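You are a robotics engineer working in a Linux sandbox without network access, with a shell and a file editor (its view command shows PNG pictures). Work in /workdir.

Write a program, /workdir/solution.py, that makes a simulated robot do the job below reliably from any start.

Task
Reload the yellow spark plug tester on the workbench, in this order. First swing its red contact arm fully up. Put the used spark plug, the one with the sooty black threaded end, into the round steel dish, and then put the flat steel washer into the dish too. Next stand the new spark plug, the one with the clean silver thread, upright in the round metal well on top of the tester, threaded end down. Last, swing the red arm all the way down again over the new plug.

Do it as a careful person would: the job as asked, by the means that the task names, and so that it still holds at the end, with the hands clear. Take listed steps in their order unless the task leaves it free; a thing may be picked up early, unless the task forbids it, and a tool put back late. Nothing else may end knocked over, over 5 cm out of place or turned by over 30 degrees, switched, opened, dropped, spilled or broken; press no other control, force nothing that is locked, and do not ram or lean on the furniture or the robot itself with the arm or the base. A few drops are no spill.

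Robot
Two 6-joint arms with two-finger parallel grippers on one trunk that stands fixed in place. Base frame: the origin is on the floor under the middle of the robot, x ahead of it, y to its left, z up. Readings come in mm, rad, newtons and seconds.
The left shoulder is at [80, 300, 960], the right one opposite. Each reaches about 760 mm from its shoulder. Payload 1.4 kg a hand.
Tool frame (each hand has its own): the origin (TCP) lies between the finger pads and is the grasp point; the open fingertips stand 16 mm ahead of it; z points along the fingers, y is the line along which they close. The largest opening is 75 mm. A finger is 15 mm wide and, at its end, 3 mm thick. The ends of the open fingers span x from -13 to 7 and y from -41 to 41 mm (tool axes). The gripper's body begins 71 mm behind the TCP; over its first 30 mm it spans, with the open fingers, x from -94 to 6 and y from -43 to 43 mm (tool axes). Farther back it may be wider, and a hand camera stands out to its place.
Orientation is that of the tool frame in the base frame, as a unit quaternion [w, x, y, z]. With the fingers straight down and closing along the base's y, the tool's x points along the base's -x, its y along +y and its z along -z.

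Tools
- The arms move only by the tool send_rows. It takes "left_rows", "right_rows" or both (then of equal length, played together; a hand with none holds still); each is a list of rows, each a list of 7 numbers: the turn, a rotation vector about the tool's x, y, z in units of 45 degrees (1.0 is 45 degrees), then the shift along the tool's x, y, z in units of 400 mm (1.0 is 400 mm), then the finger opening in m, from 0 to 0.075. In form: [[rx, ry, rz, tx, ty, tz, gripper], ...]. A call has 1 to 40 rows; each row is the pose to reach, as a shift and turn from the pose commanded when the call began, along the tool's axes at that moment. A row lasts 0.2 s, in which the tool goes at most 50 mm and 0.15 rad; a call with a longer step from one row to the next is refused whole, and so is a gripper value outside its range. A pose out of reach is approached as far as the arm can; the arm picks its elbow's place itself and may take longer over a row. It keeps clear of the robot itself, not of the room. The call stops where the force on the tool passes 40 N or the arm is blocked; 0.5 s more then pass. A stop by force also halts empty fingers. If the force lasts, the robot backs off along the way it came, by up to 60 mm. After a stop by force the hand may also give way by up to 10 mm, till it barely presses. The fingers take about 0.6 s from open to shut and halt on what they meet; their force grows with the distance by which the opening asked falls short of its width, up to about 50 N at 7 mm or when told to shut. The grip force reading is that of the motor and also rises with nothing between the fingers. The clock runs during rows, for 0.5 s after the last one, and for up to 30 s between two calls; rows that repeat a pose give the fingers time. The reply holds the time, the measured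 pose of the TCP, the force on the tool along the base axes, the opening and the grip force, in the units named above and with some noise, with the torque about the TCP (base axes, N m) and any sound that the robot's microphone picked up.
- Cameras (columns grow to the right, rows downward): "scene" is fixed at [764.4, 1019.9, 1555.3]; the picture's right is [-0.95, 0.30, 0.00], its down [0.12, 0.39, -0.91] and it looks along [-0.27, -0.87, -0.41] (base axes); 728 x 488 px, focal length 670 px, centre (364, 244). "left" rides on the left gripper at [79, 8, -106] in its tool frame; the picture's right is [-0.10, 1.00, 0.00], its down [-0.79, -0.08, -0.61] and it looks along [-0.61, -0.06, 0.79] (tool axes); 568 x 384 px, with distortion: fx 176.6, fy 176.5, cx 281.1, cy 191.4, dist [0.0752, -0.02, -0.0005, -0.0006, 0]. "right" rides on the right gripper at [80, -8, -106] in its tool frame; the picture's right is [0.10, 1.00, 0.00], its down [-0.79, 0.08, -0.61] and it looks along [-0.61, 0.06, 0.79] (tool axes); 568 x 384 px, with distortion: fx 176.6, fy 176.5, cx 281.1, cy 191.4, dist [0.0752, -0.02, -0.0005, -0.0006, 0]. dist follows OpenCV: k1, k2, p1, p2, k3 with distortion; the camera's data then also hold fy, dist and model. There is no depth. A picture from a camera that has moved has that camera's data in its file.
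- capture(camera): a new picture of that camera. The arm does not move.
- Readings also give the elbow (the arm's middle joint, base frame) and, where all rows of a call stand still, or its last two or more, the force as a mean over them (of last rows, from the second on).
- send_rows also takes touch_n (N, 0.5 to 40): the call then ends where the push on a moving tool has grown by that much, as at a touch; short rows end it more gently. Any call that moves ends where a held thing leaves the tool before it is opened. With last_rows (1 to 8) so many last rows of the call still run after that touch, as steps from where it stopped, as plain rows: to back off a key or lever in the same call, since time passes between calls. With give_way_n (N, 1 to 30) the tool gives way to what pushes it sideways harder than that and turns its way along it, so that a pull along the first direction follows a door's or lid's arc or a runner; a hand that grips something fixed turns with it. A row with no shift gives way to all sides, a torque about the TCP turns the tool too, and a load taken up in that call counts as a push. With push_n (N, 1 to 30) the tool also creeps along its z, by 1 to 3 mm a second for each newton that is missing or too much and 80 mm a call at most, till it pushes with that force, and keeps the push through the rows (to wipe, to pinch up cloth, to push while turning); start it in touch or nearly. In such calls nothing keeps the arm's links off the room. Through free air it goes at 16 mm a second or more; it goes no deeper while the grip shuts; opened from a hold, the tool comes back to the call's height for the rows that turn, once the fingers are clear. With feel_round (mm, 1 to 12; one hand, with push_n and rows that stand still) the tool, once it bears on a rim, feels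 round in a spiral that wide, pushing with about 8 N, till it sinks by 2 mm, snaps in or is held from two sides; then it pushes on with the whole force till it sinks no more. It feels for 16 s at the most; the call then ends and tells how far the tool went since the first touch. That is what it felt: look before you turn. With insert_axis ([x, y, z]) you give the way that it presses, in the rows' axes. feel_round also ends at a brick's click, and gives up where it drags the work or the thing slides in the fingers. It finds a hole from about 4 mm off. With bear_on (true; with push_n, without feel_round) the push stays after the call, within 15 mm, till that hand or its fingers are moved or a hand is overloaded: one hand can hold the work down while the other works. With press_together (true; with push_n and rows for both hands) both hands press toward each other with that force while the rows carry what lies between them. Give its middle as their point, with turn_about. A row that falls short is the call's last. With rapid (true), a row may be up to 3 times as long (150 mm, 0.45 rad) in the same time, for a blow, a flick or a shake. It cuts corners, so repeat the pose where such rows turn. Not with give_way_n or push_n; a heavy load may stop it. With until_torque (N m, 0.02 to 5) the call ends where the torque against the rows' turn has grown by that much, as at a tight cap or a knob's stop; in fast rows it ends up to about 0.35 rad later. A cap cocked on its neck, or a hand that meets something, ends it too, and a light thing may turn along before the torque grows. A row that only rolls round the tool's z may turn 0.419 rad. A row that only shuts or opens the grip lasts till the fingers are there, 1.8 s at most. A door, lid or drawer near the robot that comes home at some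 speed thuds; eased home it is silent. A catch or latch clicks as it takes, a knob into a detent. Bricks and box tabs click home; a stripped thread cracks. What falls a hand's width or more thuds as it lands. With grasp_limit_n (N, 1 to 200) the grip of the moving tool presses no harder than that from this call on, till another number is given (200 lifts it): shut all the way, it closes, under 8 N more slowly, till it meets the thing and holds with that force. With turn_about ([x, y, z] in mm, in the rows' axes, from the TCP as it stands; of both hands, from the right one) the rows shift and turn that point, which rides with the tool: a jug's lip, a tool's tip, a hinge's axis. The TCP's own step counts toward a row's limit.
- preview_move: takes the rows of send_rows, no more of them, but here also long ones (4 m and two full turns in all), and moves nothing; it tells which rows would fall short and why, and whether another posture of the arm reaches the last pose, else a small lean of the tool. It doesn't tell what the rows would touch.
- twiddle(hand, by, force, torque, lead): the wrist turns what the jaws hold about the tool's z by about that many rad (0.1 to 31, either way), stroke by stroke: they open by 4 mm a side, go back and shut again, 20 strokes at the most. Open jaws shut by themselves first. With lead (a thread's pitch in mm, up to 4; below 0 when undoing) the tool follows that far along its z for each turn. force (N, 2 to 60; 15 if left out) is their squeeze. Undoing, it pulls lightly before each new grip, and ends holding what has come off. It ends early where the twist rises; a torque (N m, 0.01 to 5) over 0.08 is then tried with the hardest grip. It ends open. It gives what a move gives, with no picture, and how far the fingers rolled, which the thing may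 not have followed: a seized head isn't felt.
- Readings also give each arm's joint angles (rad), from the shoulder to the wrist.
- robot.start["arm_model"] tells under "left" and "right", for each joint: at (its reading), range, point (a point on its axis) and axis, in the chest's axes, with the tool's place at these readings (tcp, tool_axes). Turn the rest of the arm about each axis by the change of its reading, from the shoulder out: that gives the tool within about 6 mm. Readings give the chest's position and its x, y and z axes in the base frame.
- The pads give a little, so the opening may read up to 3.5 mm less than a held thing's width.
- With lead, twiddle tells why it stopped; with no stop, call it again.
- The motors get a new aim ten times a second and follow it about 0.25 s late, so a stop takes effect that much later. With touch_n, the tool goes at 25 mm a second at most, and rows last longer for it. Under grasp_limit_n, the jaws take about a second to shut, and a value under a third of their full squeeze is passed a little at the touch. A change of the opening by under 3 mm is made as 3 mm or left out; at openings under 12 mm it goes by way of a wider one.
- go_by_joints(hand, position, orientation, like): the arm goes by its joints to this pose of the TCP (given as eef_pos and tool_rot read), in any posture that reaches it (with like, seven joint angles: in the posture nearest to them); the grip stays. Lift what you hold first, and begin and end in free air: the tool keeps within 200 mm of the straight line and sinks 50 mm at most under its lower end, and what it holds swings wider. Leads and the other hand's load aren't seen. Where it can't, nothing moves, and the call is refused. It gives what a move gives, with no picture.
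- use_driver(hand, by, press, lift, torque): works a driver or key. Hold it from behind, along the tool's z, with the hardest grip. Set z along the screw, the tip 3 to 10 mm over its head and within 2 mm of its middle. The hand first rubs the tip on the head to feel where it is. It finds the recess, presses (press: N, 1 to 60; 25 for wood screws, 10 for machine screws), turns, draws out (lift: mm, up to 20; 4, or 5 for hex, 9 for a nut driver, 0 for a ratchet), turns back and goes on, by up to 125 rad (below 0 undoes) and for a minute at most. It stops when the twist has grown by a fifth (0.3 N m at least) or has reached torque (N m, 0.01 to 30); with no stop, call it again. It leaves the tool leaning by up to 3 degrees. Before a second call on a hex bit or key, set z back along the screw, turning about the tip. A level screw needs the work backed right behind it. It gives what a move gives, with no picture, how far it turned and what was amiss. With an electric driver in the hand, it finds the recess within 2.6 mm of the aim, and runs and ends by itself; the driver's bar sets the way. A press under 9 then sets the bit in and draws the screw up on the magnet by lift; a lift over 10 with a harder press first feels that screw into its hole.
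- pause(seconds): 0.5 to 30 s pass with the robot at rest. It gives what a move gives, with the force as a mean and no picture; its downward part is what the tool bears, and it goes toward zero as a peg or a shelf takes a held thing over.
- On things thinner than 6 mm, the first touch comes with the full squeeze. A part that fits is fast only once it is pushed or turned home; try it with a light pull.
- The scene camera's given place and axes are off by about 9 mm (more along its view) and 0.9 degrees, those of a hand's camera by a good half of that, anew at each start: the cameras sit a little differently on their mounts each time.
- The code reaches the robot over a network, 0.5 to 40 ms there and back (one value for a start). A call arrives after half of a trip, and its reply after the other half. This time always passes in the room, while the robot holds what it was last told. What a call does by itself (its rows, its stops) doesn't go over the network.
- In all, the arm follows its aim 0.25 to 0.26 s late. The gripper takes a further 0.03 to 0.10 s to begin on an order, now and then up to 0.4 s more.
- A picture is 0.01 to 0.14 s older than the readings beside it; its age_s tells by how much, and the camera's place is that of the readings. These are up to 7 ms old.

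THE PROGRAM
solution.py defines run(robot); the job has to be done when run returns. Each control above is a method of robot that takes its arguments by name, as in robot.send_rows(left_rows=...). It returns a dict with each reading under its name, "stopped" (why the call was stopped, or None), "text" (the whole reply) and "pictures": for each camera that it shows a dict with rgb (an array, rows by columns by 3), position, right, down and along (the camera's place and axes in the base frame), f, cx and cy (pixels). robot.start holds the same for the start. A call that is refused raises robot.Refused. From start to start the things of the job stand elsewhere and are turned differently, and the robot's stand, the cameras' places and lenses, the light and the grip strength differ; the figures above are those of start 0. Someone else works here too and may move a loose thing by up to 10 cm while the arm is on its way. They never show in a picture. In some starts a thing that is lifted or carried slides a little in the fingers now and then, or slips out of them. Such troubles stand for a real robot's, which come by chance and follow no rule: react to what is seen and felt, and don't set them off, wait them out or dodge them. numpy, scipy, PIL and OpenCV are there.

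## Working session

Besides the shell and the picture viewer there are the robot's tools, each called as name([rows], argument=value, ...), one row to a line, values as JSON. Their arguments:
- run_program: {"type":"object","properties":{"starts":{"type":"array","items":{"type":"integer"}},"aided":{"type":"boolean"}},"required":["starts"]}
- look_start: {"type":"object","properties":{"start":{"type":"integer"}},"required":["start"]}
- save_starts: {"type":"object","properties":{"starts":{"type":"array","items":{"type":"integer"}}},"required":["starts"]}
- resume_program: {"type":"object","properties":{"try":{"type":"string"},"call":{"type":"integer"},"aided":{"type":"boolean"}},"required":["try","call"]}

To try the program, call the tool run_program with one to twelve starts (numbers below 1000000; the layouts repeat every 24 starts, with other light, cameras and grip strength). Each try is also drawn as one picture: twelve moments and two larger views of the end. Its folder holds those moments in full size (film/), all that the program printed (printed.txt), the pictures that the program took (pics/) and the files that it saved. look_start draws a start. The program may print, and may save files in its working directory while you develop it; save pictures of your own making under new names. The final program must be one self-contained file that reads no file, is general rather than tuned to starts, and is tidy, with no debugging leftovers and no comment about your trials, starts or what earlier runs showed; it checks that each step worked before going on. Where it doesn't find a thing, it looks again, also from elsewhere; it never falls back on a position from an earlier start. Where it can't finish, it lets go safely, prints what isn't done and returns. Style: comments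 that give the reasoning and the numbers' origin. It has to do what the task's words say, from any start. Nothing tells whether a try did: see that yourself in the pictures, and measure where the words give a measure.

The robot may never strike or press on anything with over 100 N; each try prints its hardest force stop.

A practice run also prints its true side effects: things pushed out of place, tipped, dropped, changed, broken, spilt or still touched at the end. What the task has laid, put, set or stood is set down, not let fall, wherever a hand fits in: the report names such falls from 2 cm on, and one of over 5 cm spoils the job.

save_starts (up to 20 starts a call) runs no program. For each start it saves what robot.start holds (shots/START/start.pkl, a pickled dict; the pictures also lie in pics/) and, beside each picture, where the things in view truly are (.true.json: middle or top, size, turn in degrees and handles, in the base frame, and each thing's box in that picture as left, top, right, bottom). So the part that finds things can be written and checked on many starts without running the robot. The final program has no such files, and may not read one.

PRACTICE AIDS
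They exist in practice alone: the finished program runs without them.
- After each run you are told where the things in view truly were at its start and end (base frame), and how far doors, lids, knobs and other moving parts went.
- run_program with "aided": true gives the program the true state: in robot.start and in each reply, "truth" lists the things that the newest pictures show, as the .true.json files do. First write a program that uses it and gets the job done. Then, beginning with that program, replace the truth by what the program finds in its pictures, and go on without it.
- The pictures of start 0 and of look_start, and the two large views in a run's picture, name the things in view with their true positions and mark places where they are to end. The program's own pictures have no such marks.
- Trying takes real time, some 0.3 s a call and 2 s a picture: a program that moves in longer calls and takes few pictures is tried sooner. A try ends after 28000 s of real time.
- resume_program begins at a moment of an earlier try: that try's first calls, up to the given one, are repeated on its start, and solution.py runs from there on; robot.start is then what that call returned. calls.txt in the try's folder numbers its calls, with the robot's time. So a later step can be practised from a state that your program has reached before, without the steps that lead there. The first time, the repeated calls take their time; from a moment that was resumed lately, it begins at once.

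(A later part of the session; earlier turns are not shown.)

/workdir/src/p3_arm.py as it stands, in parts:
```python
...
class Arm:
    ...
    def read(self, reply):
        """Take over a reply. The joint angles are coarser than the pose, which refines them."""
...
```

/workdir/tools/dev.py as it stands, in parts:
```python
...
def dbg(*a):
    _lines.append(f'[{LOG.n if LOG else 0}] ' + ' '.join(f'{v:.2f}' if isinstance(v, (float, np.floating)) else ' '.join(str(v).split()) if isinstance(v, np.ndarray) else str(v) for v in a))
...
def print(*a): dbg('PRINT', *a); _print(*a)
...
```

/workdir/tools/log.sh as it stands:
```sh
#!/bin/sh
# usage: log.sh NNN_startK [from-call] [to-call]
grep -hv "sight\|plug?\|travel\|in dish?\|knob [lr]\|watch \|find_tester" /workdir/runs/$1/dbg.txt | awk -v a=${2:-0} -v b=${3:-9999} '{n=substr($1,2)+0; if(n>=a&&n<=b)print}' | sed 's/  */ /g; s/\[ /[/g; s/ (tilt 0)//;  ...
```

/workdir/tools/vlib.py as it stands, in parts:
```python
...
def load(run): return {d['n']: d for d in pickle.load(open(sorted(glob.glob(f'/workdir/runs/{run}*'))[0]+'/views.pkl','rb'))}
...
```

run_program(starts=[96,97,98,99,100,101,102,103,104,105,106,107], aided=true)

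```text
start 96: the program ran to its end; ended at 443 s after 204 calls; force stops 0; side effects: none; picture: runs/028_start96/film.png
truly, at the start (base frame, mm): tester contact arm middle [571.0, -15.0, 1035.0], turned to -4.0 degrees (shut 0.0, open 110.0); sooty spark plug middle [571.0, 40.0, 970.0], turned -180.0 degrees; parts dish middle [534.0, -321.0, 921.0], turned -129.0 degrees; washer middle [467.0, -13.0, 901.0], turned -138.0 degrees; new spark plug middle [596.0, 200.0, 910.0], turned 90.0 degrees; tester well top [571.0, -15.0, 959.0], turned 150.0 degrees; cleaner start key middle [634.0, 395.0, 944.0], slid to -0.0 (shut 0.0, open 2.0); test key middle [598.0, 50.0, 960.0], slid to -0.0 (shut 0.0, open 2.0); spark plug tester middle [580.0, 20.0, 968.0], turned -120.0 degrees; ultrasonic cleaner middle [723.0, 450.0, 975.0], turned -90.0 degrees; bench grinder switch middle [685.0, -360.0, 928.0], turned to -7.0 degrees (shut -7.0, open 7.0); cleaner lid middle [719.0, 450.0, 1054.0], turned to -0.0 degrees (shut 0.0, open 105.0); sanding block middle [540.0, 670.0, 915.0], turned -100.0 degrees; right workbench drawer middle [647.0, -29.0, 778.0], slid to 0.0 (shut 0.0, open 415.0)
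truly, at the end (base frame, mm): tester contact arm middle [572.0, -16.0, 1036.0], turned to -2.2 degrees (shut 0.0, open 110.0); sooty spark plug middle [517.0, -349.0, 924.0], turned 99.0 degrees; parts dish middle [534.0, -321.0, 921.0], turned -129.0 degrees; washer middle [497.0, -311.0, 915.0], turned 105.0 degrees; new spark plug middle [573.0, -15.0, 993.0], turned 92.0 degrees; tester well top [572.0, -16.0, 959.0], turned 150.0 degrees; cleaner start key middle [634.0, 395.0, 944.0], slid to -0.0 (shut 0.0, open 2.0); bench grinder switch middle [685.0, -360.0, 928.0], turned to -7.0 degrees (shut -7.0, open 7.0); test key middle [598.0, 50.0, 960.0], slid to -0.0 (shut 0.0, open 2.0); cleaner lid middle [719.0, 450.0, 1054.0], turned to -0.0 degrees (shut 0.0, open 105.0); spark plug tester middle [581.0, 20.0, 968.0], turned -120.0 degrees; sanding block middle [540.0, 670.0, 915.0], turned -100.0 degrees; bench grinder wheels middle [760.0, -360.0, 1025.0], turned to 0.0 degrees (shut 0.0, open 180.0); ultrasonic cleaner middle [723.0, 450.0, 975.0], turned -90.0 degrees
truly, parts that move: tester contact arm turns from 0 (shut) to 110 (open) degrees: -4 at the start, -4 to 110 on the way, -2.2 at the end; cleaner start key slides from 0 (shut) to 2 (open) mm: -0 at the start, -0 to -0 on the way, -0 at the end; test key slides from 0 (shut) to 2 (open) mm: -0 at the start, -0 to -0 on the way, -0 at the end; bench grinder switch turns from -7 (shut) to 7 (open) degrees: -7 at the start, -7 to -7 on the way, -7 at the end; cleaner lid turns from 0 (shut) to 105 (open) degrees: -0 at the start, -0 to -0 on the way, -0 at the end; right workbench drawer slides from 0 (shut) to 415 (open) mm: 0 at the start, 0 to 0 on the way, 0 at the end; bench grinder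 wheels turns from 0 (shut) to 180 (open) degrees: 0 at the start, 0 to 0 on the way, 0 at the end
Trying to put the washer into the dish: the washer slipped out of the fingers.
Trying to stand the new plug in the well: the left hand can't get there with the new plug.
The tester is reloaded.

start 97: the program ran to its end; ended at 346 s after 162 calls; force stops 0; side effects: none; picture: runs/028_start97/film.png
truly, at the start (base frame, mm): tester contact arm middle [571.0, 35.0, 1035.0], turned to -4.0 degrees (shut 0.0, open 110.0); sooty spark plug middle [571.0, 90.0, 970.0], turned -180.0 degrees; parts dish middle [565.0, -166.0, 921.0], turned -77.0 degrees; washer middle [464.0, 20.0, 901.0], turned -124.0 degrees; new spark plug middle [596.0, 250.0, 910.0], turned 90.0 degrees; tester well top [571.0, 35.0, 959.0], turned 150.0 degrees; cleaner start key middle [634.0, 445.0, 944.0], slid to -0.0 (shut 0.0, open 2.0); bench grinder switch middle [685.0, -310.0, 928.0], turned to -7.0 degrees (shut -7.0, open 7.0); test key middle [598.0, 100.0, 960.0], slid to -0.0 (shut 0.0, open 2.0); spark plug tester middle [580.0, 70.0, 968.0], turned -120.0 degrees; ultrasonic cleaner middle [723.0, 500.0, 975.0], turned -90.0 degrees; bench grinder wheels middle [760.0, -310.0, 1025.0], turned to 0.0 degrees (shut 0.0, open 180.0); right workbench drawer middle [647.0, 21.0, 778.0], slid to 0.0 (shut 0.0, open 415.0); cleaner lid middle [719.0, 500.0, 1054.0], turned to -0.0 degrees (shut 0.0, open 105.0); oil measuring cup middle [800.0, 130.0, 943.0], turned 180.0 degrees
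truly, at the end (base frame, mm): tester contact arm middle [572.0, 34.0, 1036.0], turned to -1.7 degrees (shut 0.0, open 110.0); sooty spark plug middle [546.0, -192.0, 924.0], turned 97.0 degrees; parts dish middle [565.0, -166.0, 921.0], turned -77.0 degrees; washer middle [543.0, -153.0, 915.0], turned -106.0 degrees; new spark plug middle [573.0, 34.0, 994.0], turned 78.0 degrees; tester well top [572.0, 34.0, 959.0], turned 150.0 degrees; cleaner start key middle [634.0, 445.0, 944.0], slid to -0.0 (shut 0.0, open 2.0); test key middle [598.0, 100.0, 960.0], slid to -0.0 (shut 0.0, open 2.0); spark plug tester middle [581.0, 70.0, 968.0], turned -120.0 degrees; bench grinder switch middle [685.0, -310.0, 928.0], turned to -7.0 degrees (shut -7.0, open 7.0); cleaner lid middle [719.0, 500.0, 1054.0], turned to -0.0 degrees (shut 0.0, open 105.0); ultrasonic cleaner middle [723.0, 500.0, 975.0], turned -90.0 degrees
truly, parts that move: tester contact arm turns from 0 (shut) to 110 (open) degrees: -4 at the start, -4 to 110 on the way, -1.7 at the end; cleaner start key slides from 0 (shut) to 2 (open) mm: -0 at the start, -0 to -0 on the way, -0 at the end; bench grinder switch turns from -7 (shut) to 7 (open) degrees: -7 at the start, -7 to -7 on the way, -7 at the end; test key slides from 0 (shut) to 2 (open) mm: -0 at the start, -0 to -0 on the way, -0 at the end; bench grinder wheels turns from 0 (shut) to 180 (open) degrees: 0 at the start, 0 to 0 on the way, 0 at the end; right workbench drawer slides from 0 (shut) to 415 (open) mm: 0 at the start, 0 to 0 on the way, 0 at the end; cleaner lid turns from 0 (shut) to 105 (open) degrees: -0 at the start, -0 to -0 on the way, -0 at the end
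The tester is reloaded.

start 98: the program ran to its end; ended at 369 s after 175 calls; force stops 0; side effects: none; picture: runs/028_start98/film.png
truly, at the start (base frame, mm): tester contact arm middle [571.0, -65.0, 1035.0], turned to -4.0 degrees (shut 0.0, open 110.0); sooty spark plug middle [571.0, -10.0, 970.0], turned -180.0 degrees; parts dish middle [633.0, -286.0, 921.0], turned -70.0 degrees; washer middle [463.0, -187.0, 901.0], turned 94.0 degrees; new spark plug middle [596.0, 150.0, 910.0], turned 90.0 degrees; tester well top [571.0, -65.0, 959.0], turned 150.0 degrees; spark plug tester middle [580.0, -30.0, 968.0], turned -120.0 degrees; ultrasonic cleaner middle [723.0, 400.0, 975.0], turned -90.0 degrees; sanding block middle [540.0, 620.0, 915.0], turned -100.0 degrees; right workbench drawer middle [647.0, -79.0, 778.0], slid to 0.0 (shut 0.0, open 415.0); test key middle [598.0, 0.0, 960.0], slid to -0.0 (shut 0.0, open 2.0); cleaner lid middle [719.0, 400.0, 1054.0], turned to -0.0 degrees (shut 0.0, open 105.0); bench grinder wheels middle [760.0, -410.0, 1025.0], turned to 0.0 degrees (shut 0.0, open 180.0)
truly, at the end (base frame, mm): tester contact arm middle [572.0, -66.0, 1036.0], turned to -1.9 degrees (shut 0.0, open 110.0); sooty spark plug middle [627.0, -306.0, 924.0], turned 64.0 degrees; parts dish middle [633.0, -286.0, 921.0], turned -70.0 degrees; washer middle [621.0, -262.0, 915.0], turned 94.0 degrees; new spark plug middle [572.0, -67.0, 994.0], turned 79.0 degrees; tester well top [572.0, -66.0, 959.0], turned 151.0 degrees; cleaner start key middle [634.0, 345.0, 944.0], slid to -0.0 (shut 0.0, open 2.0); bench grinder switch middle [685.0, -410.0, 928.0], turned to -7.0 degrees (shut -7.0, open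 7.0); spark plug tester middle [581.0, -31.0, 968.0], turned -119.0 degrees; cleaner lid middle [719.0, 400.0, 1054.0], turned to -0.0 degrees (shut 0.0, open 105.0); bench grinder wheels middle [760.0, -410.0, 1025.0], turned to 0.0 degrees (shut 0.0, open 180.0); test key middle [598.0, 0.0, 960.0], slid to -0.0 (shut 0.0, open 2.0); ultrasonic cleaner middle [723.0, 400.0, 975.0], turned -90.0 degrees
truly, parts that move: tester contact arm turns from 0 (shut) to 110 (open) degrees: -4 at the start, -4 to 110 on the way, -1.9 at the end; right workbench drawer slides from 0 (shut) to 415 (open) mm: 0 at the start, 0 to 0 on the way, 0 at the end; test key slides from 0 (shut) to 2 (open) mm: -0 at the start, -0 to -0 on the way, -0 at the end; cleaner lid turns from 0 (shut) to 105 (open) degrees: -0 at the start, -0 to -0 on the way, -0 at the end; bench grinder wheels turns from 0 (shut) to 180 (open) degrees: 0 at the start, 0 to 0 on the way, 0 at the end; cleaner start key slides from 0 (shut) to 2 (open) mm: -0 at the start, -0 to -0 on the way, -0 at the end; bench grinder switch turns from -7 (shut) to 7 (open) degrees: -7 at the start, -7 to -7 on the way, -7 at the end
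Trying to stand the new plug in the well: the new plug isn't properly in the fingers.
Trying to stand the new plug in the well: the new plug isn't where it was.
The tester is reloaded.

start 99: the program ran to its end; ended at 354 s after 162 calls; force stops 0; side effects: none; picture: runs/028_start99/film.png
truly, at the start (base frame, mm): tester contact arm middle [571.0, -15.0, 1035.0], turned to -4.0 degrees (shut 0.0, open 110.0); sooty spark plug middle [571.0, 40.0, 970.0], turned -180.0 degrees; parts dish middle [630.0, -223.0, 921.0], turned 17.0 degrees; washer middle [479.0, -187.0, 901.0], turned -176.0 degrees; new spark plug middle [596.0, 200.0, 910.0], turned 90.0 degrees; tester well top [571.0, -15.0, 959.0], turned 150.0 degrees; cleaner start key middle [634.0, 395.0, 944.0], slid to -0.0 (shut 0.0, open 2.0); test key middle [598.0, 50.0, 960.0], slid to -0.0 (shut 0.0, open 2.0); spark plug tester middle [580.0, 20.0, 968.0], turned -120.0 degrees; ultrasonic cleaner middle [723.0, 450.0, 975.0], turned -90.0 degrees; right workbench drawer middle [647.0, -29.0, 778.0], slid to 0.0 (shut 0.0, open 415.0); bench grinder wheels middle [760.0, -360.0, 1025.0], turned to 0.0 degrees (shut 0.0, open 180.0); cleaner lid middle [719.0, 450.0, 1054.0], turned to -0.0 degrees (shut 0.0, open 105.0); sanding block middle [540.0, 670.0, 915.0], turned -100.0 degrees
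truly, at the end (base frame, mm): tester contact arm middle [577.0, -20.0, 1036.0], turned to -2.1 degrees (shut 0.0, open 110.0); sooty spark plug middle [612.0, -245.0, 924.0], turned 103.0 degrees; parts dish middle [630.0, -223.0, 921.0], turned 17.0 degrees; washer middle [591.0, -209.0, 915.0], turned 158.0 degrees; new spark plug middle [577.0, -20.0, 994.0], turned 86.0 degrees; tester well top [577.0, -20.0, 959.0], turned 154.0 degrees; cleaner start key middle [634.0, 395.0, 944.0], slid to -0.0 (shut 0.0, open 2.0); bench grinder switch middle [685.0, -360.0, 928.0], turned to -7.0 degrees (shut -7.0, open 7.0); cleaner lid middle [719.0, 450.0, 1054.0], turned to -0.0 degrees (shut 0.0, open 105.0); test key middle [599.0, 47.0, 960.0], slid to -0.0 (shut 0.0, open 2.0); ultrasonic cleaner middle [723.0, 450.0, 975.0], turned -90.0 degrees; spark plug tester middle [584.0, 16.0, 968.0], turned -116.0 degrees; bench grinder wheels middle [760.0, -360.0, 1025.0], turned to 0.0 degrees (shut 0.0, open 180.0)
truly, parts that move: tester contact arm turns from 0 (shut) to 110 (open) degrees: -4 at the start, -4 to 110 on the way, -2.1 at the end; cleaner start key slides from 0 (shut) to 2 (open) mm: -0 at the start, -0 to -0 on the way, -0 at the end; test key slides from 0 (shut) to 2 (open) mm: -0 at the start, -0 to -0 on the way, -0 at the end; right workbench drawer slides from 0 (shut) to 415 (open) mm: 0 at the start, 0 to 0 on the way, 0 at the end; bench grinder wheels turns from 0 (shut) to 180 (open) degrees: 0 at the start, 0 to 0 on the way, 0 at the end; cleaner lid turns from 0 (shut) to 105 (open) degrees: -0 at the start, -0 to -0 on the way, -0 at the end; bench grinder switch turns from -7 (shut) to 7 (open) degrees: -7 at the start, -7 to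 -7 on the way, -7 at the end
The tester is reloaded.

start 100: the program ran to its end; ended at 350 s after 158 calls; force stops 0; side effects: none; picture: runs/028_start100/film.png
truly, at the start (base frame, mm): tester contact arm middle [621.0, -15.0, 1035.0], turned to -4.0 degrees (shut 0.0, open 110.0); sooty spark plug middle [621.0, 40.0, 970.0], turned -180.0 degrees; parts dish middle [590.0, -297.0, 921.0], turned 163.0 degrees; washer middle [524.0, -187.0, 901.0], turned -95.0 degrees; new spark plug middle [646.0, 200.0, 910.0], turned 90.0 degrees; tester well top [621.0, -15.0, 959.0], turned 150.0 degrees; cleaner start key middle [684.0, 395.0, 944.0], slid to -0.0 (shut 0.0, open 2.0); bench grinder switch middle [735.0, -360.0, 928.0], turned to -7.0 degrees (shut -7.0, open 7.0); test key middle [648.0, 50.0, 960.0], slid to -0.0 (shut 0.0, open 2.0); spark plug tester middle [630.0, 20.0, 968.0], turned -120.0 degrees; ultrasonic cleaner middle [773.0, 450.0, 975.0], turned -90.0 degrees; sanding block middle [590.0, 670.0, 915.0], turned -100.0 degrees; right workbench drawer middle [697.0, -29.0, 778.0], slid to 0.0 (shut 0.0, open 415.0); cleaner lid middle [769.0, 450.0, 1054.0], turned to -0.0 degrees (shut 0.0, open 105.0); bench grinder wheels middle [810.0, -360.0, 1025.0], turned to 0.0 degrees (shut 0.0, open 180.0)
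truly, at the end (base frame, mm): tester contact arm middle [623.0, -16.0, 1036.0], turned to -2.2 degrees (shut 0.0, open 110.0); sooty spark plug middle [571.0, -319.0, 924.0], turned 91.0 degrees; parts dish middle [590.0, -297.0, 921.0], turned 163.0 degrees; new spark plug middle [624.0, -16.0, 993.0], turned 93.0 degrees; tester well top [623.0, -16.0, 959.0], turned 151.0 degrees; cleaner start key middle [684.0, 395.0, 944.0], slid to -0.0 (shut 0.0, open 2.0); test key middle [649.0, 50.0, 960.0], slid to -0.0 (shut 0.0, open 2.0)
truly, parts that move: tester contact arm turns from 0 (shut) to 110 (open) degrees: -4 at the start, -4 to 110 on the way, -2.2 at the end; cleaner start key slides from 0 (shut) to 2 (open) mm: -0 at the start, -0 to -0 on the way, -0 at the end; bench grinder switch turns from -7 (shut) to 7 (open) degrees: -7 at the start, -7 to -7 on the way, -7 at the end; test key slides from 0 (shut) to 2 (open) mm: -0 at the start, -0 to -0 on the way, -0 at the end; right workbench drawer slides from 0 (shut) to 415 (open) mm: 0 at the start, 0 to 0 on the way, 0 at the end; cleaner lid turns from 0 (shut) to 105 (open) degrees: -0 at the start, -0 to -0 on the way, -0 at the end; bench grinder wheels turns from 0 (shut) to 180 (open) degrees: 0 at the start, 0 to 0 on the way, 0 at the end
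The tester is reloaded.

start 101: the program ran to its end; ended at 348 s after 161 calls; force stops 0; side effects: none; picture: runs/028_start101/film.png
truly, at the start (base frame, mm): tester contact arm middle [571.0, -15.0, 1035.0], turned to -4.0 degrees (shut 0.0, open 110.0); sooty spark plug middle [571.0, 40.0, 970.0], turned -180.0 degrees; parts dish middle [569.0, -286.0, 921.0], turned -76.0 degrees; washer middle [477.0, -101.0, 901.0], turned -83.0 degrees; new spark plug middle [596.0, 200.0, 910.0], turned 90.0 degrees; tester well top [571.0, -15.0, 959.0], turned 150.0 degrees; cleaner start key middle [634.0, 395.0, 944.0], slid to -0.0 (shut 0.0, open 2.0); test key middle [598.0, 50.0, 960.0], slid to -0.0 (shut 0.0, open 2.0); spark plug tester middle [580.0, 20.0, 968.0], turned -120.0 degrees; ultrasonic cleaner middle [723.0, 450.0, 975.0], turned -90.0 degrees; right workbench drawer middle [647.0, -29.0, 778.0], slid to 0.0 (shut 0.0, open 415.0); cleaner lid middle [719.0, 450.0, 1054.0], turned to -0.0 degrees (shut 0.0, open 105.0); bench grinder wheels middle [760.0, -360.0, 1025.0], turned to 0.0 degrees (shut 0.0, open 180.0); sanding block middle [540.0, 670.0, 915.0], turned -100.0 degrees
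truly, at the end (base frame, mm): tester contact arm middle [572.0, -16.0, 1036.0], turned to -2.1 degrees (shut 0.0, open 110.0); sooty spark plug middle [552.0, -311.0, 924.0], turned 97.0 degrees; parts dish middle [569.0, -286.0, 921.0], turned -76.0 degrees; washer middle [532.0, -276.0, 915.0], turned -112.0 degrees; new spark plug middle [573.0, -16.0, 994.0], turned 91.0 degrees; tester well top [572.0, -16.0, 959.0], turned 150.0 degrees; cleaner start key middle [634.0, 395.0, 944.0], slid to -0.0 (shut 0.0, open 2.0); bench grinder switch middle [685.0, -360.0, 928.0], turned to -7.0 degrees (shut -7.0, open 7.0); test key middle [598.0, 50.0, 960.0], slid to -0.0 (shut 0.0, open 2.0); spark plug tester middle [580.0, 20.0, 968.0], turned -120.0 degrees; cleaner lid middle [719.0, 450.0, 1054.0], turned to -0.0 degrees (shut 0.0, open 105.0); bench grinder wheels middle [760.0, -360.0, 1025.0], turned to 0.0 degrees (shut 0.0, open 180.0); ultrasonic cleaner middle [723.0, 450.0, 975.0], turned -90.0 degrees
truly, parts that move: tester contact arm turns from 0 (shut) to 110 (open) degrees: -4 at the start, -4 to 110 on the way, -2.1 at the end; cleaner start key slides from 0 (shut) to 2 (open) mm: -0 at the start, -0 to -0 on the way, -0 at the end; test key slides from 0 (shut) to 2 (open) mm: -0 at the start, -0 to -0 on the way, -0 at the end; right workbench drawer slides from 0 (shut) to 415 (open) mm: 0 at the start, 0 to 0 on the way, 0 at the end; cleaner lid turns from 0 (shut) to 105 (open) degrees: -0 at the start, -0 to -0 on the way, -0 at the end; bench grinder wheels turns from 0 (shut) to 180 (open) degrees: 0 at the start, 0 to 0 on the way, 0 at the end; bench grinder switch turns from -7 (shut) to 7 (open) degrees: -7 at the start, -7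 to -7 on the way, -7 at the end
The tester is reloaded.

start 102: the program ran to its end; ended at 463 s after 204 calls; force stops 0; side effects: none; picture: runs/028_start102/film.png
truly, at the start (base frame, mm): tester contact arm middle [571.0, 85.0, 1035.0], turned to -4.0 degrees (shut 0.0, open 110.0); sooty spark plug middle [571.0, 140.0, 970.0], turned -180.0 degrees; parts dish middle [561.0, -226.0, 921.0], turned 90.0 degrees; washer middle [473.0, 1.0, 901.0], turned 7.0 degrees; new spark plug middle [596.0, 300.0, 910.0], turned 90.0 degrees; tester well top [571.0, 85.0, 959.0], turned 150.0 degrees; test key middle [598.0, 150.0, 960.0], slid to -0.0 (shut 0.0, open 2.0); spark plug tester middle [580.0, 120.0, 968.0], turned -120.0 degrees; cleaner start key middle [634.0, 495.0, 944.0], slid to -0.0 (shut 0.0, open 2.0); right workbench drawer middle [647.0, 71.0, 778.0], slid to 0.0 (shut 0.0, open 415.0); bench grinder switch middle [685.0, -260.0, 928.0], turned to -7.0 degrees (shut -7.0, open 7.0); ultrasonic cleaner middle [723.0, 550.0, 975.0], turned -90.0 degrees; oil measuring cup middle [800.0, 180.0, 943.0], turned 180.0 degrees; cleaner lid middle [719.0, 550.0, 1054.0], turned to -0.0 degrees (shut 0.0, open 105.0)
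truly, at the end (base frame, mm): tester contact arm middle [574.0, 84.0, 1036.0], turned to -1.7 degrees (shut 0.0, open 110.0); parts dish middle [561.0, -226.0, 921.0], turned 90.0 degrees; washer middle [526.0, -249.0, 915.0], turned 16.0 degrees; new spark plug middle [575.0, 84.0, 994.0], turned 102.0 degrees; tester well top [574.0, 84.0, 959.0], turned 151.0 degrees; test key middle [600.0, 150.0, 960.0], slid to -0.0 (shut 0.0, open 2.0); spark plug tester middle [582.0, 119.0, 968.0], turned -119.0 degrees; cleaner start key middle [634.0, 495.0, 944.0], slid to -0.0 (shut 0.0, open 2.0); bench grinder switch middle [685.0, -260.0, 928.0], turned to -7.0 degrees (shut -7.0, open 7.0); bench grinder wheels middle [760.0, -260.0, 1025.0], turned to 0.0 degrees (shut 0.0, open 180.0)
truly, parts that move: tester contact arm turns from 0 (shut) to 110 (open) degrees: -4 at the start, -4 to 110 on the way, -1.7 at the end; test key slides from 0 (shut) to 2 (open) mm: -0 at the start, -0 to -0 on the way, -0 at the end; cleaner start key slides from 0 (shut) to 2 (open) mm: -0 at the start, -0 to -0 on the way, -0 at the end; right workbench drawer slides from 0 (shut) to 415 (open) mm: 0 at the start, 0 to 0 on the way, 0 at the end; bench grinder switch turns from -7 (shut) to 7 (open) degrees: -7 at the start, -7 to -7 on the way, -7 at the end; cleaner lid turns from 0 (shut) to 105 (open) degrees: -0 at the start, -0 to -0 on the way, -0 at the end; bench grinder wheels turns from 0 (shut) to 180 (open) degrees: 0 at the start, 0 to 0 on the way, 0 at the end
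Trying to put the used plug into the dish: the used plug slipped out of the fingers.
Trying to put the used plug into the dish: the used plug isn't where it was.
Trying to put the washer into the dish: the right arm stopped in row 8 (right hand): the held thing left the tool; the commanded pose is now the measured one.
Trying to put the washer into the dish: the washer slipped out of the fingers.
The tester is reloaded.

start 103: the program ran to its end; ended at 338 s after 153 calls; force stops 0; side effects: none; picture: runs/028_start103/film.png
truly, at the start (base frame, mm): tester contact arm middle [621.0, -15.0, 1035.0], turned to -4.0 degrees (shut 0.0, open 110.0); sooty spark plug middle [621.0, 40.0, 970.0], turned -180.0 degrees; parts dish middle [569.0, -285.0, 921.0], turned -106.0 degrees; washer middle [526.0, -108.0, 901.0], turned -147.0 degrees; new spark plug middle [646.0, 200.0, 910.0], turned 90.0 degrees; tester well top [621.0, -15.0, 959.0], turned 150.0 degrees; cleaner start key middle [684.0, 395.0, 944.0], slid to -0.0 (shut 0.0, open 2.0); bench grinder switch middle [735.0, -360.0, 928.0], turned to -7.0 degrees (shut -7.0, open 7.0); test key middle [648.0, 50.0, 960.0], slid to -0.0 (shut 0.0, open 2.0); spark plug tester middle [630.0, 20.0, 968.0], turned -120.0 degrees; ultrasonic cleaner middle [773.0, 450.0, 975.0], turned -90.0 degrees; sanding block middle [590.0, 670.0, 915.0], turned -100.0 degrees; right workbench drawer middle [697.0, -29.0, 778.0], slid to 0.0 (shut 0.0, open 415.0); cleaner lid middle [769.0, 450.0, 1054.0], turned to -0.0 degrees (shut 0.0, open 105.0); bench grinder wheels middle [810.0, -360.0, 1025.0], turned to 0.0 degrees (shut 0.0, open 180.0)
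truly, at the end (base frame, mm): tester contact arm middle [622.0, -16.0, 1036.0], turned to -1.7 degrees (shut 0.0, open 110.0); sooty spark plug middle [554.0, -299.0, 924.0], turned 94.0 degrees; parts dish middle [569.0, -285.0, 921.0], turned -106.0 degrees; washer middle [560.0, -260.0, 915.0], turned -133.0 degrees; new spark plug middle [621.0, -15.0, 994.0], turned 103.0 degrees; tester well top [622.0, -16.0, 959.0], turned 150.0 degrees; cleaner start key middle [684.0, 395.0, 944.0], slid to -0.0 (shut 0.0, open 2.0); bench grinder switch middle [735.0, -360.0, 928.0], turned to -7.0 degrees (shut -7.0, open 7.0)
truly, parts that move: tester contact arm turns from 0 (shut) to 110 (open) degrees: -4 at the start, -4 to 110 on the way, -1.7 at the end; cleaner start key slides from 0 (shut) to 2 (open) mm: -0 at the start, -0 to -0 on the way, -0 at the end; bench grinder switch turns from -7 (shut) to 7 (open) degrees: -7 at the start, -7 to -7 on the way, -7 at the end; test key slides from 0 (shut) to 2 (open) mm: -0 at the start, -0 to -0 on the way, -0 at the end; right workbench drawer slides from 0 (shut) to 415 (open) mm: 0 at the start, 0 to 0 on the way, 0 at the end; cleaner lid turns from 0 (shut) to 105 (open) degrees: -0 at the start, -0 to -0 on the way, -0 at the end; bench grinder wheels turns from 0 (shut) to 180 (open) degrees: 0 at the start, 0 to 0 on the way, 0 at the end
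Trying to put the used plug into the dish: the used plug isn't where it was.
Trying to put the used plug into the dish: the used plug slipped out of the fingers.
The tester is reloaded.

start 104: the program ran to its end; ended at 401 s after 187 calls; force stops 0; side effects: none; picture: runs/028_start104/film.png
truly, at the start (base frame, mm): tester contact arm middle [571.0, -15.0, 1035.0], turned to -4.0 degrees (shut 0.0, open 110.0); sooty spark plug middle [571.0, 40.0, 970.0], turned -180.0 degrees; parts dish middle [509.0, -249.0, 921.0], turned 95.0 degrees; washer middle [590.0, -120.0, 901.0], turned -152.0 degrees; new spark plug middle [596.0, 200.0, 910.0], turned 90.0 degrees; tester well top [571.0, -15.0, 959.0], turned 150.0 degrees; test key middle [598.0, 50.0, 960.0], slid to -0.0 (shut 0.0, open 2.0); spark plug tester middle [580.0, 20.0, 968.0], turned -120.0 degrees; ultrasonic cleaner middle [723.0, 450.0, 975.0], turned -90.0 degrees; bench grinder switch middle [685.0, -360.0, 928.0], turned to -7.0 degrees (shut -7.0, open 7.0); cleaner lid middle [719.0, 450.0, 1054.0], turned to -0.0 degrees (shut 0.0, open 105.0); sanding block middle [540.0, 670.0, 915.0], turned -100.0 degrees; right workbench drawer middle [647.0, -29.0, 778.0], slid to 0.0 (shut 0.0, open 415.0)
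truly, at the end (base frame, mm): tester contact arm middle [572.0, -16.0, 1036.0], turned to -2.1 degrees (shut 0.0, open 110.0); sooty spark plug middle [493.0, -272.0, 924.0], turned 88.0 degrees; parts dish middle [510.0, -250.0, 921.0], turned 94.0 degrees; washer middle [486.0, -226.0, 915.0], turned 155.0 degrees; new spark plug middle [573.0, -16.0, 993.0], turned 96.0 degrees; tester well top [572.0, -16.0, 959.0], turned 151.0 degrees; cleaner start key middle [634.0, 395.0, 944.0], slid to -0.0 (shut 0.0, open 2.0); bench grinder switch middle [685.0, -360.0, 928.0], turned to -7.0 degrees (shut -7.0, open 7.0); test key middle [598.0, 50.0, 960.0], slid to -0.0 (shut 0.0, open 2.0); cleaner lid middle [719.0, 450.0, 1054.0], turned to -0.0 degrees (shut 0.0, open 105.0); spark plug tester middle [581.0, 19.0, 968.0], turned -119.0 degrees; ultrasonic cleaner middle [723.0, 450.0, 975.0], turned -90.0 degrees
truly, parts that move: tester contact arm turns from 0 (shut) to 110 (open) degrees: -4 at the start, -4 to 110 on the way, -2.1 at the end; test key slides from 0 (shut) to 2 (open) mm: -0 at the start, -0 to -0 on the way, -0 at the end; bench grinder switch turns from -7 (shut) to 7 (open) degrees: -7 at the start, -7 to -7 on the way, -7 at the end; cleaner lid turns from 0 (shut) to 105 (open) degrees: -0 at the start, -0 to -0 on the way, -0 at the end; right workbench drawer slides from 0 (shut) to 415 (open) mm: 0 at the start, 0 to 0 on the way, 0 at the end; cleaner start key slides from 0 (shut) to 2 (open) mm: -0 at the start, -0 to -0 on the way, -0 at the end; bench grinder wheels turns from 0 (shut) to 180 (open) degrees: 0 at the start, 0 to 0 on the way, 0 at the end
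Trying to put the washer into the dish: the washer slipped out of the fingers.
The tester is reloaded.

start 105: the program ran to its end; ended at 346 s after 158 calls; force stops 0; side effects: none; picture: runs/028_start105/film.png
truly, at the start (base frame, mm): tester contact arm middle [571.0, -65.0, 1035.0], turned to -4.0 degrees (shut 0.0, open 110.0); sooty spark plug middle [571.0, -10.0, 970.0], turned -180.0 degrees; parts dish middle [529.0, -288.0, 921.0], turned 74.0 degrees; washer middle [468.0, -63.0, 901.0], turned 136.0 degrees; new spark plug middle [596.0, 150.0, 910.0], turned 90.0 degrees; tester well top [571.0, -65.0, 959.0], turned 150.0 degrees; cleaner start key middle [634.0, 345.0, 944.0], slid to -0.0 (shut 0.0, open 2.0); ultrasonic cleaner middle [723.0, 400.0, 975.0], turned -90.0 degrees; sanding block middle [540.0, 620.0, 915.0], turned -100.0 degrees; test key middle [598.0, 0.0, 960.0], slid to -0.0 (shut 0.0, open 2.0); cleaner lid middle [719.0, 400.0, 1054.0], turned to -0.0 degrees (shut 0.0, open 105.0); spark plug tester middle [580.0, -30.0, 968.0], turned -120.0 degrees; bench grinder switch middle [685.0, -410.0, 928.0], turned to -7.0 degrees (shut -7.0, open 7.0); right workbench drawer middle [647.0, -79.0, 778.0], slid to 0.0 (shut 0.0, open 415.0)
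truly, at the end (base frame, mm): tester contact arm middle [571.0, -65.0, 1036.0], turned to -1.8 degrees (shut 0.0, open 110.0); sooty spark plug middle [517.0, -316.0, 924.0], turned 104.0 degrees; parts dish middle [529.0, -288.0, 921.0], turned 74.0 degrees; washer middle [495.0, -276.0, 915.0], turned 127.0 degrees; new spark plug middle [572.0, -65.0, 994.0], turned 81.0 degrees; tester well top [571.0, -65.0, 959.0], turned 150.0 degrees; cleaner start key middle [634.0, 345.0, 944.0], slid to -0.0 (shut 0.0, open 2.0); sanding block middle [540.0, 620.0, 915.0], turned -100.0 degrees; bench grinder switch middle [685.0, -410.0, 928.0], turned to -7.0 degrees (shut -7.0, open 7.0); cleaner lid middle [719.0, 400.0, 1054.0], turned to -0.0 degrees (shut 0.0, open 105.0); spark plug tester middle [580.0, -30.0, 968.0], turned -120.0 degrees; ultrasonic cleaner middle [723.0, 400.0, 975.0], turned -90.0 degrees; test key middle [598.0, 1.0, 960.0], slid to -0.0 (shut 0.0, open 2.0)
truly, parts that move: tester contact arm turns from 0 (shut) to 110 (open) degrees: -4 at the start, -4 to 110 on the way, -1.8 at the end; cleaner start key slides from 0 (shut) to 2 (open) mm: -0 at the start, -0 to -0 on the way, -0 at the end; test key slides from 0 (shut) to 2 (open) mm: -0 at the start, -0 to -0 on the way, -0 at the end; cleaner lid turns from 0 (shut) to 105 (open) degrees: -0 at the start, -0 to -0 on the way, -0 at the end; bench grinder switch turns from -7 (shut) to 7 (open) degrees: -7 at the start, -7 to -7 on the way, -7 at the end; right workbench drawer slides from 0 (shut) to 415 (open) mm: 0 at the start, 0 to 0 on the way, 0 at the end; bench grinder wheels turns from 0 (shut) to 180 (open) degrees: 0 at the start, 0 to 0 on the way, 0 at the end
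The tester is reloaded.

start 106: the program ran to its end; ended at 391 s after 197 calls; force stops 0; side effects: loose washer on the floor; tester key was pressed out of turn; picture: runs/028_start106/film.png
truly, at the start (base frame, mm): tester contact arm middle [571.0, -15.0, 1035.0], turned to -4.0 degrees (shut 0.0, open 110.0); sooty spark plug middle [571.0, 40.0, 970.0], turned -180.0 degrees; parts dish middle [593.0, -262.0, 921.0], turned 93.0 degrees; washer middle [468.0, -170.0, 901.0], turned 120.0 degrees; new spark plug middle [596.0, 200.0, 910.0], turned 90.0 degrees; tester well top [571.0, -15.0, 959.0], turned 150.0 degrees; cleaner start key middle [634.0, 395.0, 944.0], slid to -0.0 (shut 0.0, open 2.0); test key middle [598.0, 50.0, 960.0], slid to -0.0 (shut 0.0, open 2.0); spark plug tester middle [580.0, 20.0, 968.0], turned -120.0 degrees; ultrasonic cleaner middle [723.0, 450.0, 975.0], turned -90.0 degrees; right workbench drawer middle [647.0, -29.0, 778.0], slid to 0.0 (shut 0.0, open 415.0); cleaner lid middle [719.0, 450.0, 1054.0], turned to -0.0 degrees (shut 0.0, open 105.0); bench grinder wheels middle [760.0, -360.0, 1025.0], turned to 0.0 degrees (shut 0.0, open 180.0)
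truly, at the end (base frame, mm): tester contact arm middle [616.0, -33.0, 1067.0], turned to 110.0 degrees (shut 0.0, open 110.0); sooty spark plug middle [576.0, -286.0, 924.0], turned -88.0 degrees; parts dish middle [593.0, -262.0, 921.0], turned 93.0 degrees; new spark plug middle [596.0, 200.0, 910.0], turned 90.0 degrees; tester well top [571.0, -9.0, 959.0], turned 153.0 degrees; cleaner start key middle [634.0, 395.0, 944.0], slid to -0.0 (shut 0.0, open 2.0); bench grinder switch middle [685.0, -360.0, 928.0], turned to -7.0 degrees (shut -7.0, open 7.0); test key middle [594.0, 58.0, 960.0], slid to -0.0 (shut 0.0, open 2.0); cleaner lid middle [719.0, 450.0, 1054.0], turned to -0.0 degrees (shut 0.0, open 105.0); spark plug tester middle [578.0, 26.0, 968.0], turned -117.0 degrees; ultrasonic cleaner middle [723.0, 450.0, 975.0], turned -90.0 degrees
truly, parts that move: tester contact arm turns from 0 (shut) to 110 (open) degrees: -4 at the start, -4 to 110 on the way, 110 at the end; cleaner start key slides from 0 (shut) to 2 (open) mm: -0 at the start, -0 to -0 on the way, -0 at the end; test key slides from 0 (shut) to 2 (open) mm: -0 at the start, -0 to 0.3 on the way, -0 at the end; right workbench drawer slides from 0 (shut) to 415 (open) mm: 0 at the start, 0 to 0 on the way, 0 at the end; cleaner lid turns from 0 (shut) to 105 (open) degrees: -0 at the start, -0 to -0 on the way, -0 at the end; bench grinder wheels turns from 0 (shut) to 180 (open) degrees: 0 at the start, 0 to 0 on the way, 0 at the end; bench grinder switch turns from -7 (shut) to 7 (open) degrees: -7 at the start, -7 to -7 on the way, -7 at the end
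Trying to put the used plug into the dish: the used plug slipped out of the fingers.
Trying to put the washer into the dish: the washer slipped out of the fingers.
Trying to put the washer into the dish: the washer slipped out of the fingers.
Trying to put the washer into the dish: the washer slipped out of the fingers.
Trying to put the washer into the dish: the left arm stopped in row 1 (left hand): the held thing left the tool; the commanded pose is now the measured one.
Trying to put the washer into the dish: the washer isn't properly in the fingers.
Trying to put the washer into the dish: the washer isn't where it was.
Trying to put the washer into the dish: the washer slipped out of the fingers.
Trying to put the washer into the dish: the left arm stopped in row 3 (left hand): the held thing left the tool; the commanded pose is now the measured one.
Trying to put the washer into the dish: the washer slipped out of the fingers.
Trying to put the washer into the dish: the washer slipped out of the fingers.
Not done: put the washer into the dish, stand the new plug in the well, swing the red arm down.

start 107: the program ran to its end; ended at 366 s after 166 calls; force stops 0; side effects: none; picture: runs/028_start107/film.png
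truly, at the start (base frame, mm): tester contact arm middle [571.0, -65.0, 1035.0], turned to -4.0 degrees (shut 0.0, open 110.0); sooty spark plug middle [571.0, -10.0, 970.0], turned -180.0 degrees; parts dish middle [549.0, -278.0, 921.0], turned 1.0 degrees; washer middle [531.0, -151.0, 901.0], turned -118.0 degrees; new spark plug middle [596.0, 150.0, 910.0], turned 90.0 degrees; tester well top [571.0, -65.0, 959.0], turned 150.0 degrees; ultrasonic cleaner middle [723.0, 400.0, 975.0], turned -90.0 degrees; sanding block middle [540.0, 620.0, 915.0], turned -100.0 degrees; test key middle [598.0, 0.0, 960.0], slid to -0.0 (shut 0.0, open 2.0); cleaner lid middle [719.0, 400.0, 1054.0], turned to -0.0 degrees (shut 0.0, open 105.0); spark plug tester middle [580.0, -30.0, 968.0], turned -120.0 degrees; bench grinder switch middle [685.0, -410.0, 928.0], turned to -7.0 degrees (shut -7.0, open 7.0); right workbench drawer middle [647.0, -79.0, 778.0], slid to 0.0 (shut 0.0, open 415.0)
truly, at the end (base frame, mm): tester contact arm middle [572.0, -66.0, 1036.0], turned to -1.9 degrees (shut 0.0, open 110.0); sooty spark plug middle [540.0, -305.0, 924.0], turned 105.0 degrees; parts dish middle [549.0, -278.0, 921.0], turned 1.0 degrees; washer middle [514.0, -269.0, 915.0], turned -147.0 degrees; new spark plug middle [573.0, -66.0, 994.0], turned 101.0 degrees; tester well top [572.0, -66.0, 959.0], turned 151.0 degrees; cleaner start key middle [634.0, 345.0, 944.0], slid to -0.0 (shut 0.0, open 2.0); bench grinder switch middle [685.0, -410.0, 928.0], turned to -7.0 degrees (shut -7.0, open 7.0); sanding block middle [540.0, 620.0, 915.0], turned -100.0 degrees; spark plug tester middle [581.0, -31.0, 968.0], turned -119.0 degrees; cleaner lid middle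 [719.0, 400.0, 1054.0], turned to -0.0 degrees (shut 0.0, open 105.0); bench grinder wheels middle [760.0, -410.0, 1025.0], turned to 0.0 degrees (shut 0.0, open 180.0); test key middle [598.0, 0.0, 960.0], slid to -0.0 (shut 0.0, open 2.0); ultrasonic cleaner middle [723.0, 400.0, 975.0], turned -90.0 degrees
truly, parts that move: tester contact arm turns from 0 (shut) to 110 (open) degrees: -4 at the start, -4 to 110 on the way, -1.9 at the end; test key slides from 0 (shut) to 2 (open) mm: -0 at the start, -0 to -0 on the way, -0 at the end; cleaner lid turns from 0 (shut) to 105 (open) degrees: -0 at the start, -0 to -0 on the way, -0 at the end; bench grinder switch turns from -7 (shut) to 7 (open) degrees: -7 at the start, -7 to -7 on the way, -7 at the end; right workbench drawer slides from 0 (shut) to 415 (open) mm: 0 at the start, 0 to 0 on the way, 0 at the end; cleaner start key slides from 0 (shut) to 2 (open) mm: -0 at the start, -0 to -0 on the way, -0 at the end; bench grinder wheels turns from 0 (shut) to 180 (open) degrees: 0 at the start, 0 to 0 on the way, 0 at the end
Trying to stand the new plug in the well: the new plug isn't where it was.
The tester is reloaded.
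```

```bash
cd /workdir && sed -n '/take used/,$p' runs/028_start106/dbg.txt | grep -E "PRINT|roll|let go|SOUND|closed|closing|drag|find_t|^\[[0-9]+\] (take|pose|stop)" | sed -E 's/Trying to put the \w+ ?\w* into the dish//; s/ room .*//' | cut -c1-112
```

```text
[32] take used plug right grip 35.00 1.00
[32] pose right cost 1.71 [585.5 39.9 979.4] z [ 4. 5.8 -7.1] lean -30.00
[41]   closing [-0.6 0.9 0.8] [ 0.5 0.6 -0.2]
[42] closed 11.40 seat [9.7 0. 5.7] seen [11.4 0.8 4.6] tip 0.55
[43] PRINT : the used plug slipped out of the fingers.
[48] take used plug right grip 30.00 1.00
[48] pose right cost 4.77 [585.1 54.8 978.8] z [ 3.8 6.9 -6.1] lean -45.00
[57]   closing [0.4 1. 1. ] [-0.3 0.4 -0.2]
[58] closed 11.00 seat [9. 0. 8.3] seen [ 9.5 -0.1 7.4] tip -0.38
[59] pose right cost 0.14 [ 606.4 -294.3 936.2] z [ 5. -0. -8.7] lean 0.00
[69] let go at 7.19
[73] take washer right grip 25.00 1.00
[73] pose right cost 0.00 [ 485.4 -175.2 917.5] z [ 4.2 0. -9.1] lean 0.00
[83]   closing [ 0.2 -0.2 0.7] [0. 0.4 0.2]
[84] closed 22.20 seat [ 4.8 0. 15.5] seen [ 5.4 0.5 16. ] tip 0.63
[85] SOUND heard: thud, thud
[85] PRINT : the washer slipped out of the fingers.
[96] stop [ 520. -100. 901.4] [0. 0. 1.]
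[96] take washer left grip 45.00 1.00
[96] pose left cost 2.08 [615.1 46.3 976.1] z [ 6.5 -2.7 -7.1] lean 0.00
[106] find_tester [594.1 13.1 900. ] 240.40 5.73
[107]   closing [-1. -0.9 -3.9] [-0.3 -0.2 0.1]
[108] closed 22.00 seat [ 5.3 0. 15.5] seen [ 1.9 2.2 13.4] tip -4.03
[109] PRINT : the washer slipped out of the fingers.
[112] stop [ 520. -100. 901.4] [0. 0. 1.]
[112] take washer left grip 45.00 1.00
[112] pose left cost 3.39 [606.9 52.6 976.1] z [ 5. -5. -7.1] lean 0.00
[119] find_tester [589.2 13.1 900. ] 240.64 5.31
[120]   closing [ 0. -2.8 -3.8] [-1.3 0.6 -0. ]
[121] closed 22.00 seat [ 5.3 0. 15.5] seen [ 4.2 3.9 11.2] tip -4.09
[122] PRINT : the washer slipped out of the fingers.
[126] stop [ 520. -100. 901.4] [0. 0. 1.]
[126] take washer left grip 45.00 1.00
[126] pose left cost 5.12 [604.9 49.7 976.1] z [ 7. -0.9 -7.1] lean 0.00
[135]   closing [-3.3 -2.6 -1.9] [-0.9 -0.5 -0.5]
[136] SOUND heard: click
[136] PRINT : the left arm stopped in row 1 (left hand): the held thing left the tool; the commanded pose is now
[138] stop [ 520. -100. 901.4] [0. 0. 1.]
[138] take washer left grip 45.00 1.00
[138] pose left cost 8.17 [603.4 55.1 976.1] z [ 5.6 -4.3 -7.1] lean 0.00
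[147]   closing [-0.9 -1.4 -1.9] [-0.1 -0.1 0.3]
[148] SOUND heard: click
[148] PRINT : the washer isn't properly in the fingers.
[150] stop [ 520. -100. 901.4] [0. 0. 1.]
[150] take washer left grip 45.00 1.00
[150] pose left cost 9.07 [598.4 48.7 976.1] z [ 7.1 0. -7.1] lean 0.00
[152] find_tester [599.9 17.2 900. ] 241.57 12.89
[152] PRINT : the washer isn't where it was.
[152] stop [ 520. -100. 901.4] [0. 0. 1.]
[152] take washer left grip 45.00 1.00
[152] pose left cost 14.41 [611. 54.1 976.1] z [ 6.5 -2.7 -7.1] lean 0.00
[160] find_tester [591.7 16.1 900. ] 241.42 8.45
[161]   closing [-2.3 0.4 -1.9] [ 0.2 -0.5 0.3]
[162] closed 21.80 seat [ 5.3 0. 15.5] seen [ 1.9 1.4 15.6] tip -2.38
[163] SOUND heard: click
[163] PRINT : the washer slipped out of the fingers.
[167] find_tester [600.6 18.6 900. ] 241.75 9.76
[167] stop [ 520. -100. 901.4] [0. 0. 1.]
[167] take washer left grip 45.00 1.00
[167] pose left cost 15.65 [613. 57.6 976.1] z [ 5. -5. -7.1] lean 0.00
[175] find_tester [591.9 17.9 900. ] 241.66 8.85
[176]   closing [-3.6 -0.6 -3.5] [ 0. -0.7 -0.1]
[177] closed 22.00 seat [ 5.3 0. 15.5] seen [ 0.9 4.5 14.6] tip -3.73
[178] PRINT : the left arm stopped in row 3 (left hand): the held thing left the tool; the commanded pose is now
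[179] PRINT : the washer slipped out of the fingers.
[183] stop [ 520. -100. 901.4] [0. 0. 1.]
[183] take washer left grip 45.00 1.00
[183] pose left cost 18.84 [605.4 48.3 976.1] z [ 7. -0.9 -7.1] lean 0.00
[192]   closing [-1.3 -1.2 -1.7] [-0.8 -0.3 -0.2]
[193] closed 22.20 seat [ 5.3 0. 15.5] seen [ 3.1 3.3 15.4] tip -1.82
[194] SOUND heard: click
[194] PRINT : the washer slipped out of the fingers.
[197] PRINT Not done: put the washer into the dish, stand the new plug in the well, swing the red arm down.
```

```bash
cd /workdir && tools/log.sh 028_start106 74 88 | cut -c1-120 | grep -v travel | head -24; sed -n 80,88p runs/028_start106/calls.txt | cut -c1-200; echo; python3 - <<'E'
import glob,re
for d in sorted(glob.glob('/workdir/runs/0[12]*')):
    try: L=open(d+'/dbg.txt').read().split('\n')
    except: continue
    if int(d.split('/')[-1][:3])<17 or '106' in d: continue
    o=[]
    for i,l in enumerate(L):
        m=re.search(r'\[(\d+)\] closed (\S+) .* tip (\S+)',l)
        if m and float(m[2])>17:
            ev='ok'
            for k in L[i+1:]:
                if 'let go' in k: break
                if 'PRINT' in k: ev='LOST+%d'%(int(k[1:k.index(']')])-int(m[1])); break
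            g=[k for k in L[:i] if 'take washer' in k][-1].split()[-2][:-3]
            o.append(f'g{g} {m[2][:-1]} {m[3][:-1]} {ev}')
    other=sum(('slipped' in l or 'left the tool' in l) and 'plug' in l and 'PRINT' in l for l in L)
    if o: print(d.split('/')[-1][1:].replace('_start',':'),','.join(o),'P'*other,end=' | ')
E
```

```text
[75] spot washer 1.18 [489.5 -177.7 901.4] off [0.6 -0.7 0.4]
[80] down 0.70 1.46 1.28 [0.9 -0.3]
[81] down 1.40 1.28 1.10 [0.7 -0.3]
[82] spot washer 1.16 [489.7 -177.3 901.4] off [0.7 -0.4 0.4]
[83] closing [0.2 -0.2 0.7] [0. 0.4 0.2]
[84] closed 22.20 seat [4.8 0. 15.5] seen [5.4 0.5 16. ] tip 0.63
[85] STOPPED stopped in row 4 (right hand): the held thing left the tool
[85] SOUND heard: thud, thud
[85] PRINT Trying to put the washer into the dish: the washer slipped out of the fingers.
80 192.5 s send_rows
81 193.6 s send_rows
82 193.6 s capture
83 195.6 s send_rows
84 197.2 s send_rows
85 199.0 s send_rows
86 200.3 s send_rows
87 202.3 s send_rows
88 205.1 s send_rows

17:1 g30 22.4 0.3 LOST+86  | 17:2 g35 22.9 1.2 LOST+92  | 17:4 g30 23.0 0.2 LOST+94  | 17:6 g25 22.4 0.3 LOST+90  | 17:8 g35 22.3 0.9 LOST+93  | 17:9 g15 22.7 0.0 LOST+88  | 18:8 g45 23.0 0.2 LOST+24  | 19:11 g25 22.5 0.4 LOST+93  | 19:13 g45 22.4 1.1 LOST+4  | 19:15 g20 22.4 1.5 LOST+94  | 19:7 g25 22.4 0.1 LOST+48 P | 23:0 g25 22.4 0.1 LOST+90  | 23:16 g20 22.4 1.4 LOST+2,g15 23.0 1.4 LOST+92  | 23:18 g30 23.0 0.7 LOST+15  | 23:19 g35 22.4 1.0 LOST+89  | 23:23 g40 22.5 0.1 LOST+86  | 24:10 g25 22.8 0.9 ok  | 24:18 g30 23.0 0.9 ok  | 25:20 g20 22.4 -0.4 ok  | 25:21 g20 22.3 -0.2 LOST+2 P | 26:17 g35 22.4 0.2 ok  | 26:22 g15 22.4 0.1 ok  | 27:31 g25 22.4 0.4 ok  | 27:36 g40 22.4 0.4 ok  | 27:37 g35 22.8 0.9 ok PP | 27:38 g35 22.5 0.1 ok  | 28:100 g30 22.8 0.3 ok  |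 28:101 g25 22.4 0.2 ok  | 28:102 g25 22.4 0.4 LOST+2,g25 22.4 0.7 ok P | 28:103 g25 22.3 0.0 ok P | 28:104 g35 22.3 0.2 LOST+2,g20 22.5 0.3 ok  | 28:105 g20 22.6 0.0 ok  | 28:107 g25 22.4 -0.4 ok  | 28:96 g25 22.4 -0.0 LOST+2,g25 22.3 0.3 ok  | 28:97 g30 22.4 0.0 ok  | 28:98 g40 23.0 0.9 ok  | 28:99 g35 20.4 1.3 ok  | 
```

```bash
cd /workdir && cat > tools/slips.py <<'E'
import glob,re,pickle,sys,numpy as np
np.set_printoptions(precision=0,suppress=True)
N={'washer':'washer','used':'used plug','new':'new plug'}
for d in sorted(glob.glob('/workdir/runs/0*')):
    if int(d.split('/')[-1][:3])<int(sys.argv[1]): continue
    try: L=open(d+'/dbg.txt').read().split('\n')
    except: continue
    V=None; n=lambda l:int(l[1:l.index(']')]); took=None
    for i,l in enumerate(L):
        if '] take ' in l: name=N[l.split()[2]]; took=None
        if '] closed ' in l: took=n(l)
        if took and 'PRINT' in l and ('slipped' in l or 'left the tool' in l) and 'red arm' not in l:
            V=V or pickle.load(open(d+'/views.pkl','rb'))
            b=[v for v in V if v['n']<=took][-1]; nxt=[n(k) for k in L[i:] if '] take ' in k]+[999]
            a=[v for v in V if v['n']<=nxt[0]+2][-1]
            st=[k for k in L[i-3:i] if 'STOPPED' in k]; tr=[k for k in L[:i] if 'travel' in k and n(k)>=took]
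            print(d.split('/')[-1][1:].replace('_start',':'),name,'+%d'%(n(l)-took),st and st[0].split()[5],'from',b['mine'][name],'moved',a['mine'][name]-b['mine'][name],'goal',tr and np.array(re.search(r'\[([^\]]*)\] ways',tr[-1])[1].split(),float)-b['mine'][name],[k[-11:] for k in L[i-2:i] if 'SOUND' in k])
            took=None
            if '106' in d and name=='washer': break
E
python3 tools/slips.py 12
```

```text
19:0 used plug +2 4 from [575.  36. 970.] moved [-19.  22.   0.] goal [ -52. -385.   21.] []
19:13 washer +4 5 from [ 614. -156.  901.] moved [ -54. -130.   14.] goal [ -52. -128.   84.] []
19:7 new plug +1 8 from [563. 203. 910.] moved [-15. -13.   0.] goal [] []
23:16 washer +2 5 from [442. -41. 901.] moved [  9. -54.   0.] goal [  36. -159.   74.] []
25:21 used plug +1 7 from [574.  88. 970.] moved [-2. 10.  0.] goal [] []
25:21 washer +2 18 from [468. -75. 901.] moved [  77. -134.   14.] goal [  78. -137.   74.] []
27:37 new plug +1 7 from [524. 261. 910.] moved [-7.  1.  0.] goal [] []
27:37 new plug +1 6 from [517. 262. 910.] moved [-5.  1.  0.] goal [] []
28:102 used plug +2 6 from [563. 141. 970.] moved [ 26.  77. -60.] goal [  -7. -277.    8.] []
28:102 washer +2 8 from [464.   3. 901.] moved [ 39. -77.   0.] goal [  62. -143.   74.] []
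28:103 used plug +3 11 from [632.  40. 970.] moved [ -63. -340.  -46.] goal [ -42. -239.    8.] []
28:104 washer +2 11 from [ 594. -106.  901.] moved [-86. -12.   0.] goal [-36. -53.  73.] []
28:106 used plug +1 9 from [591.  34. 970.] moved [ 3. 20.  0.] goal [] []
28:106 washer +1 4 from [ 489. -177.  901.] moved [ 316.   66. -900.] goal [] [' thud, thud']
28:96 washer +2 5 from [471. -15. 901.] moved [ 17. -27.   0.] goal [  37. -221.   74.] []
```

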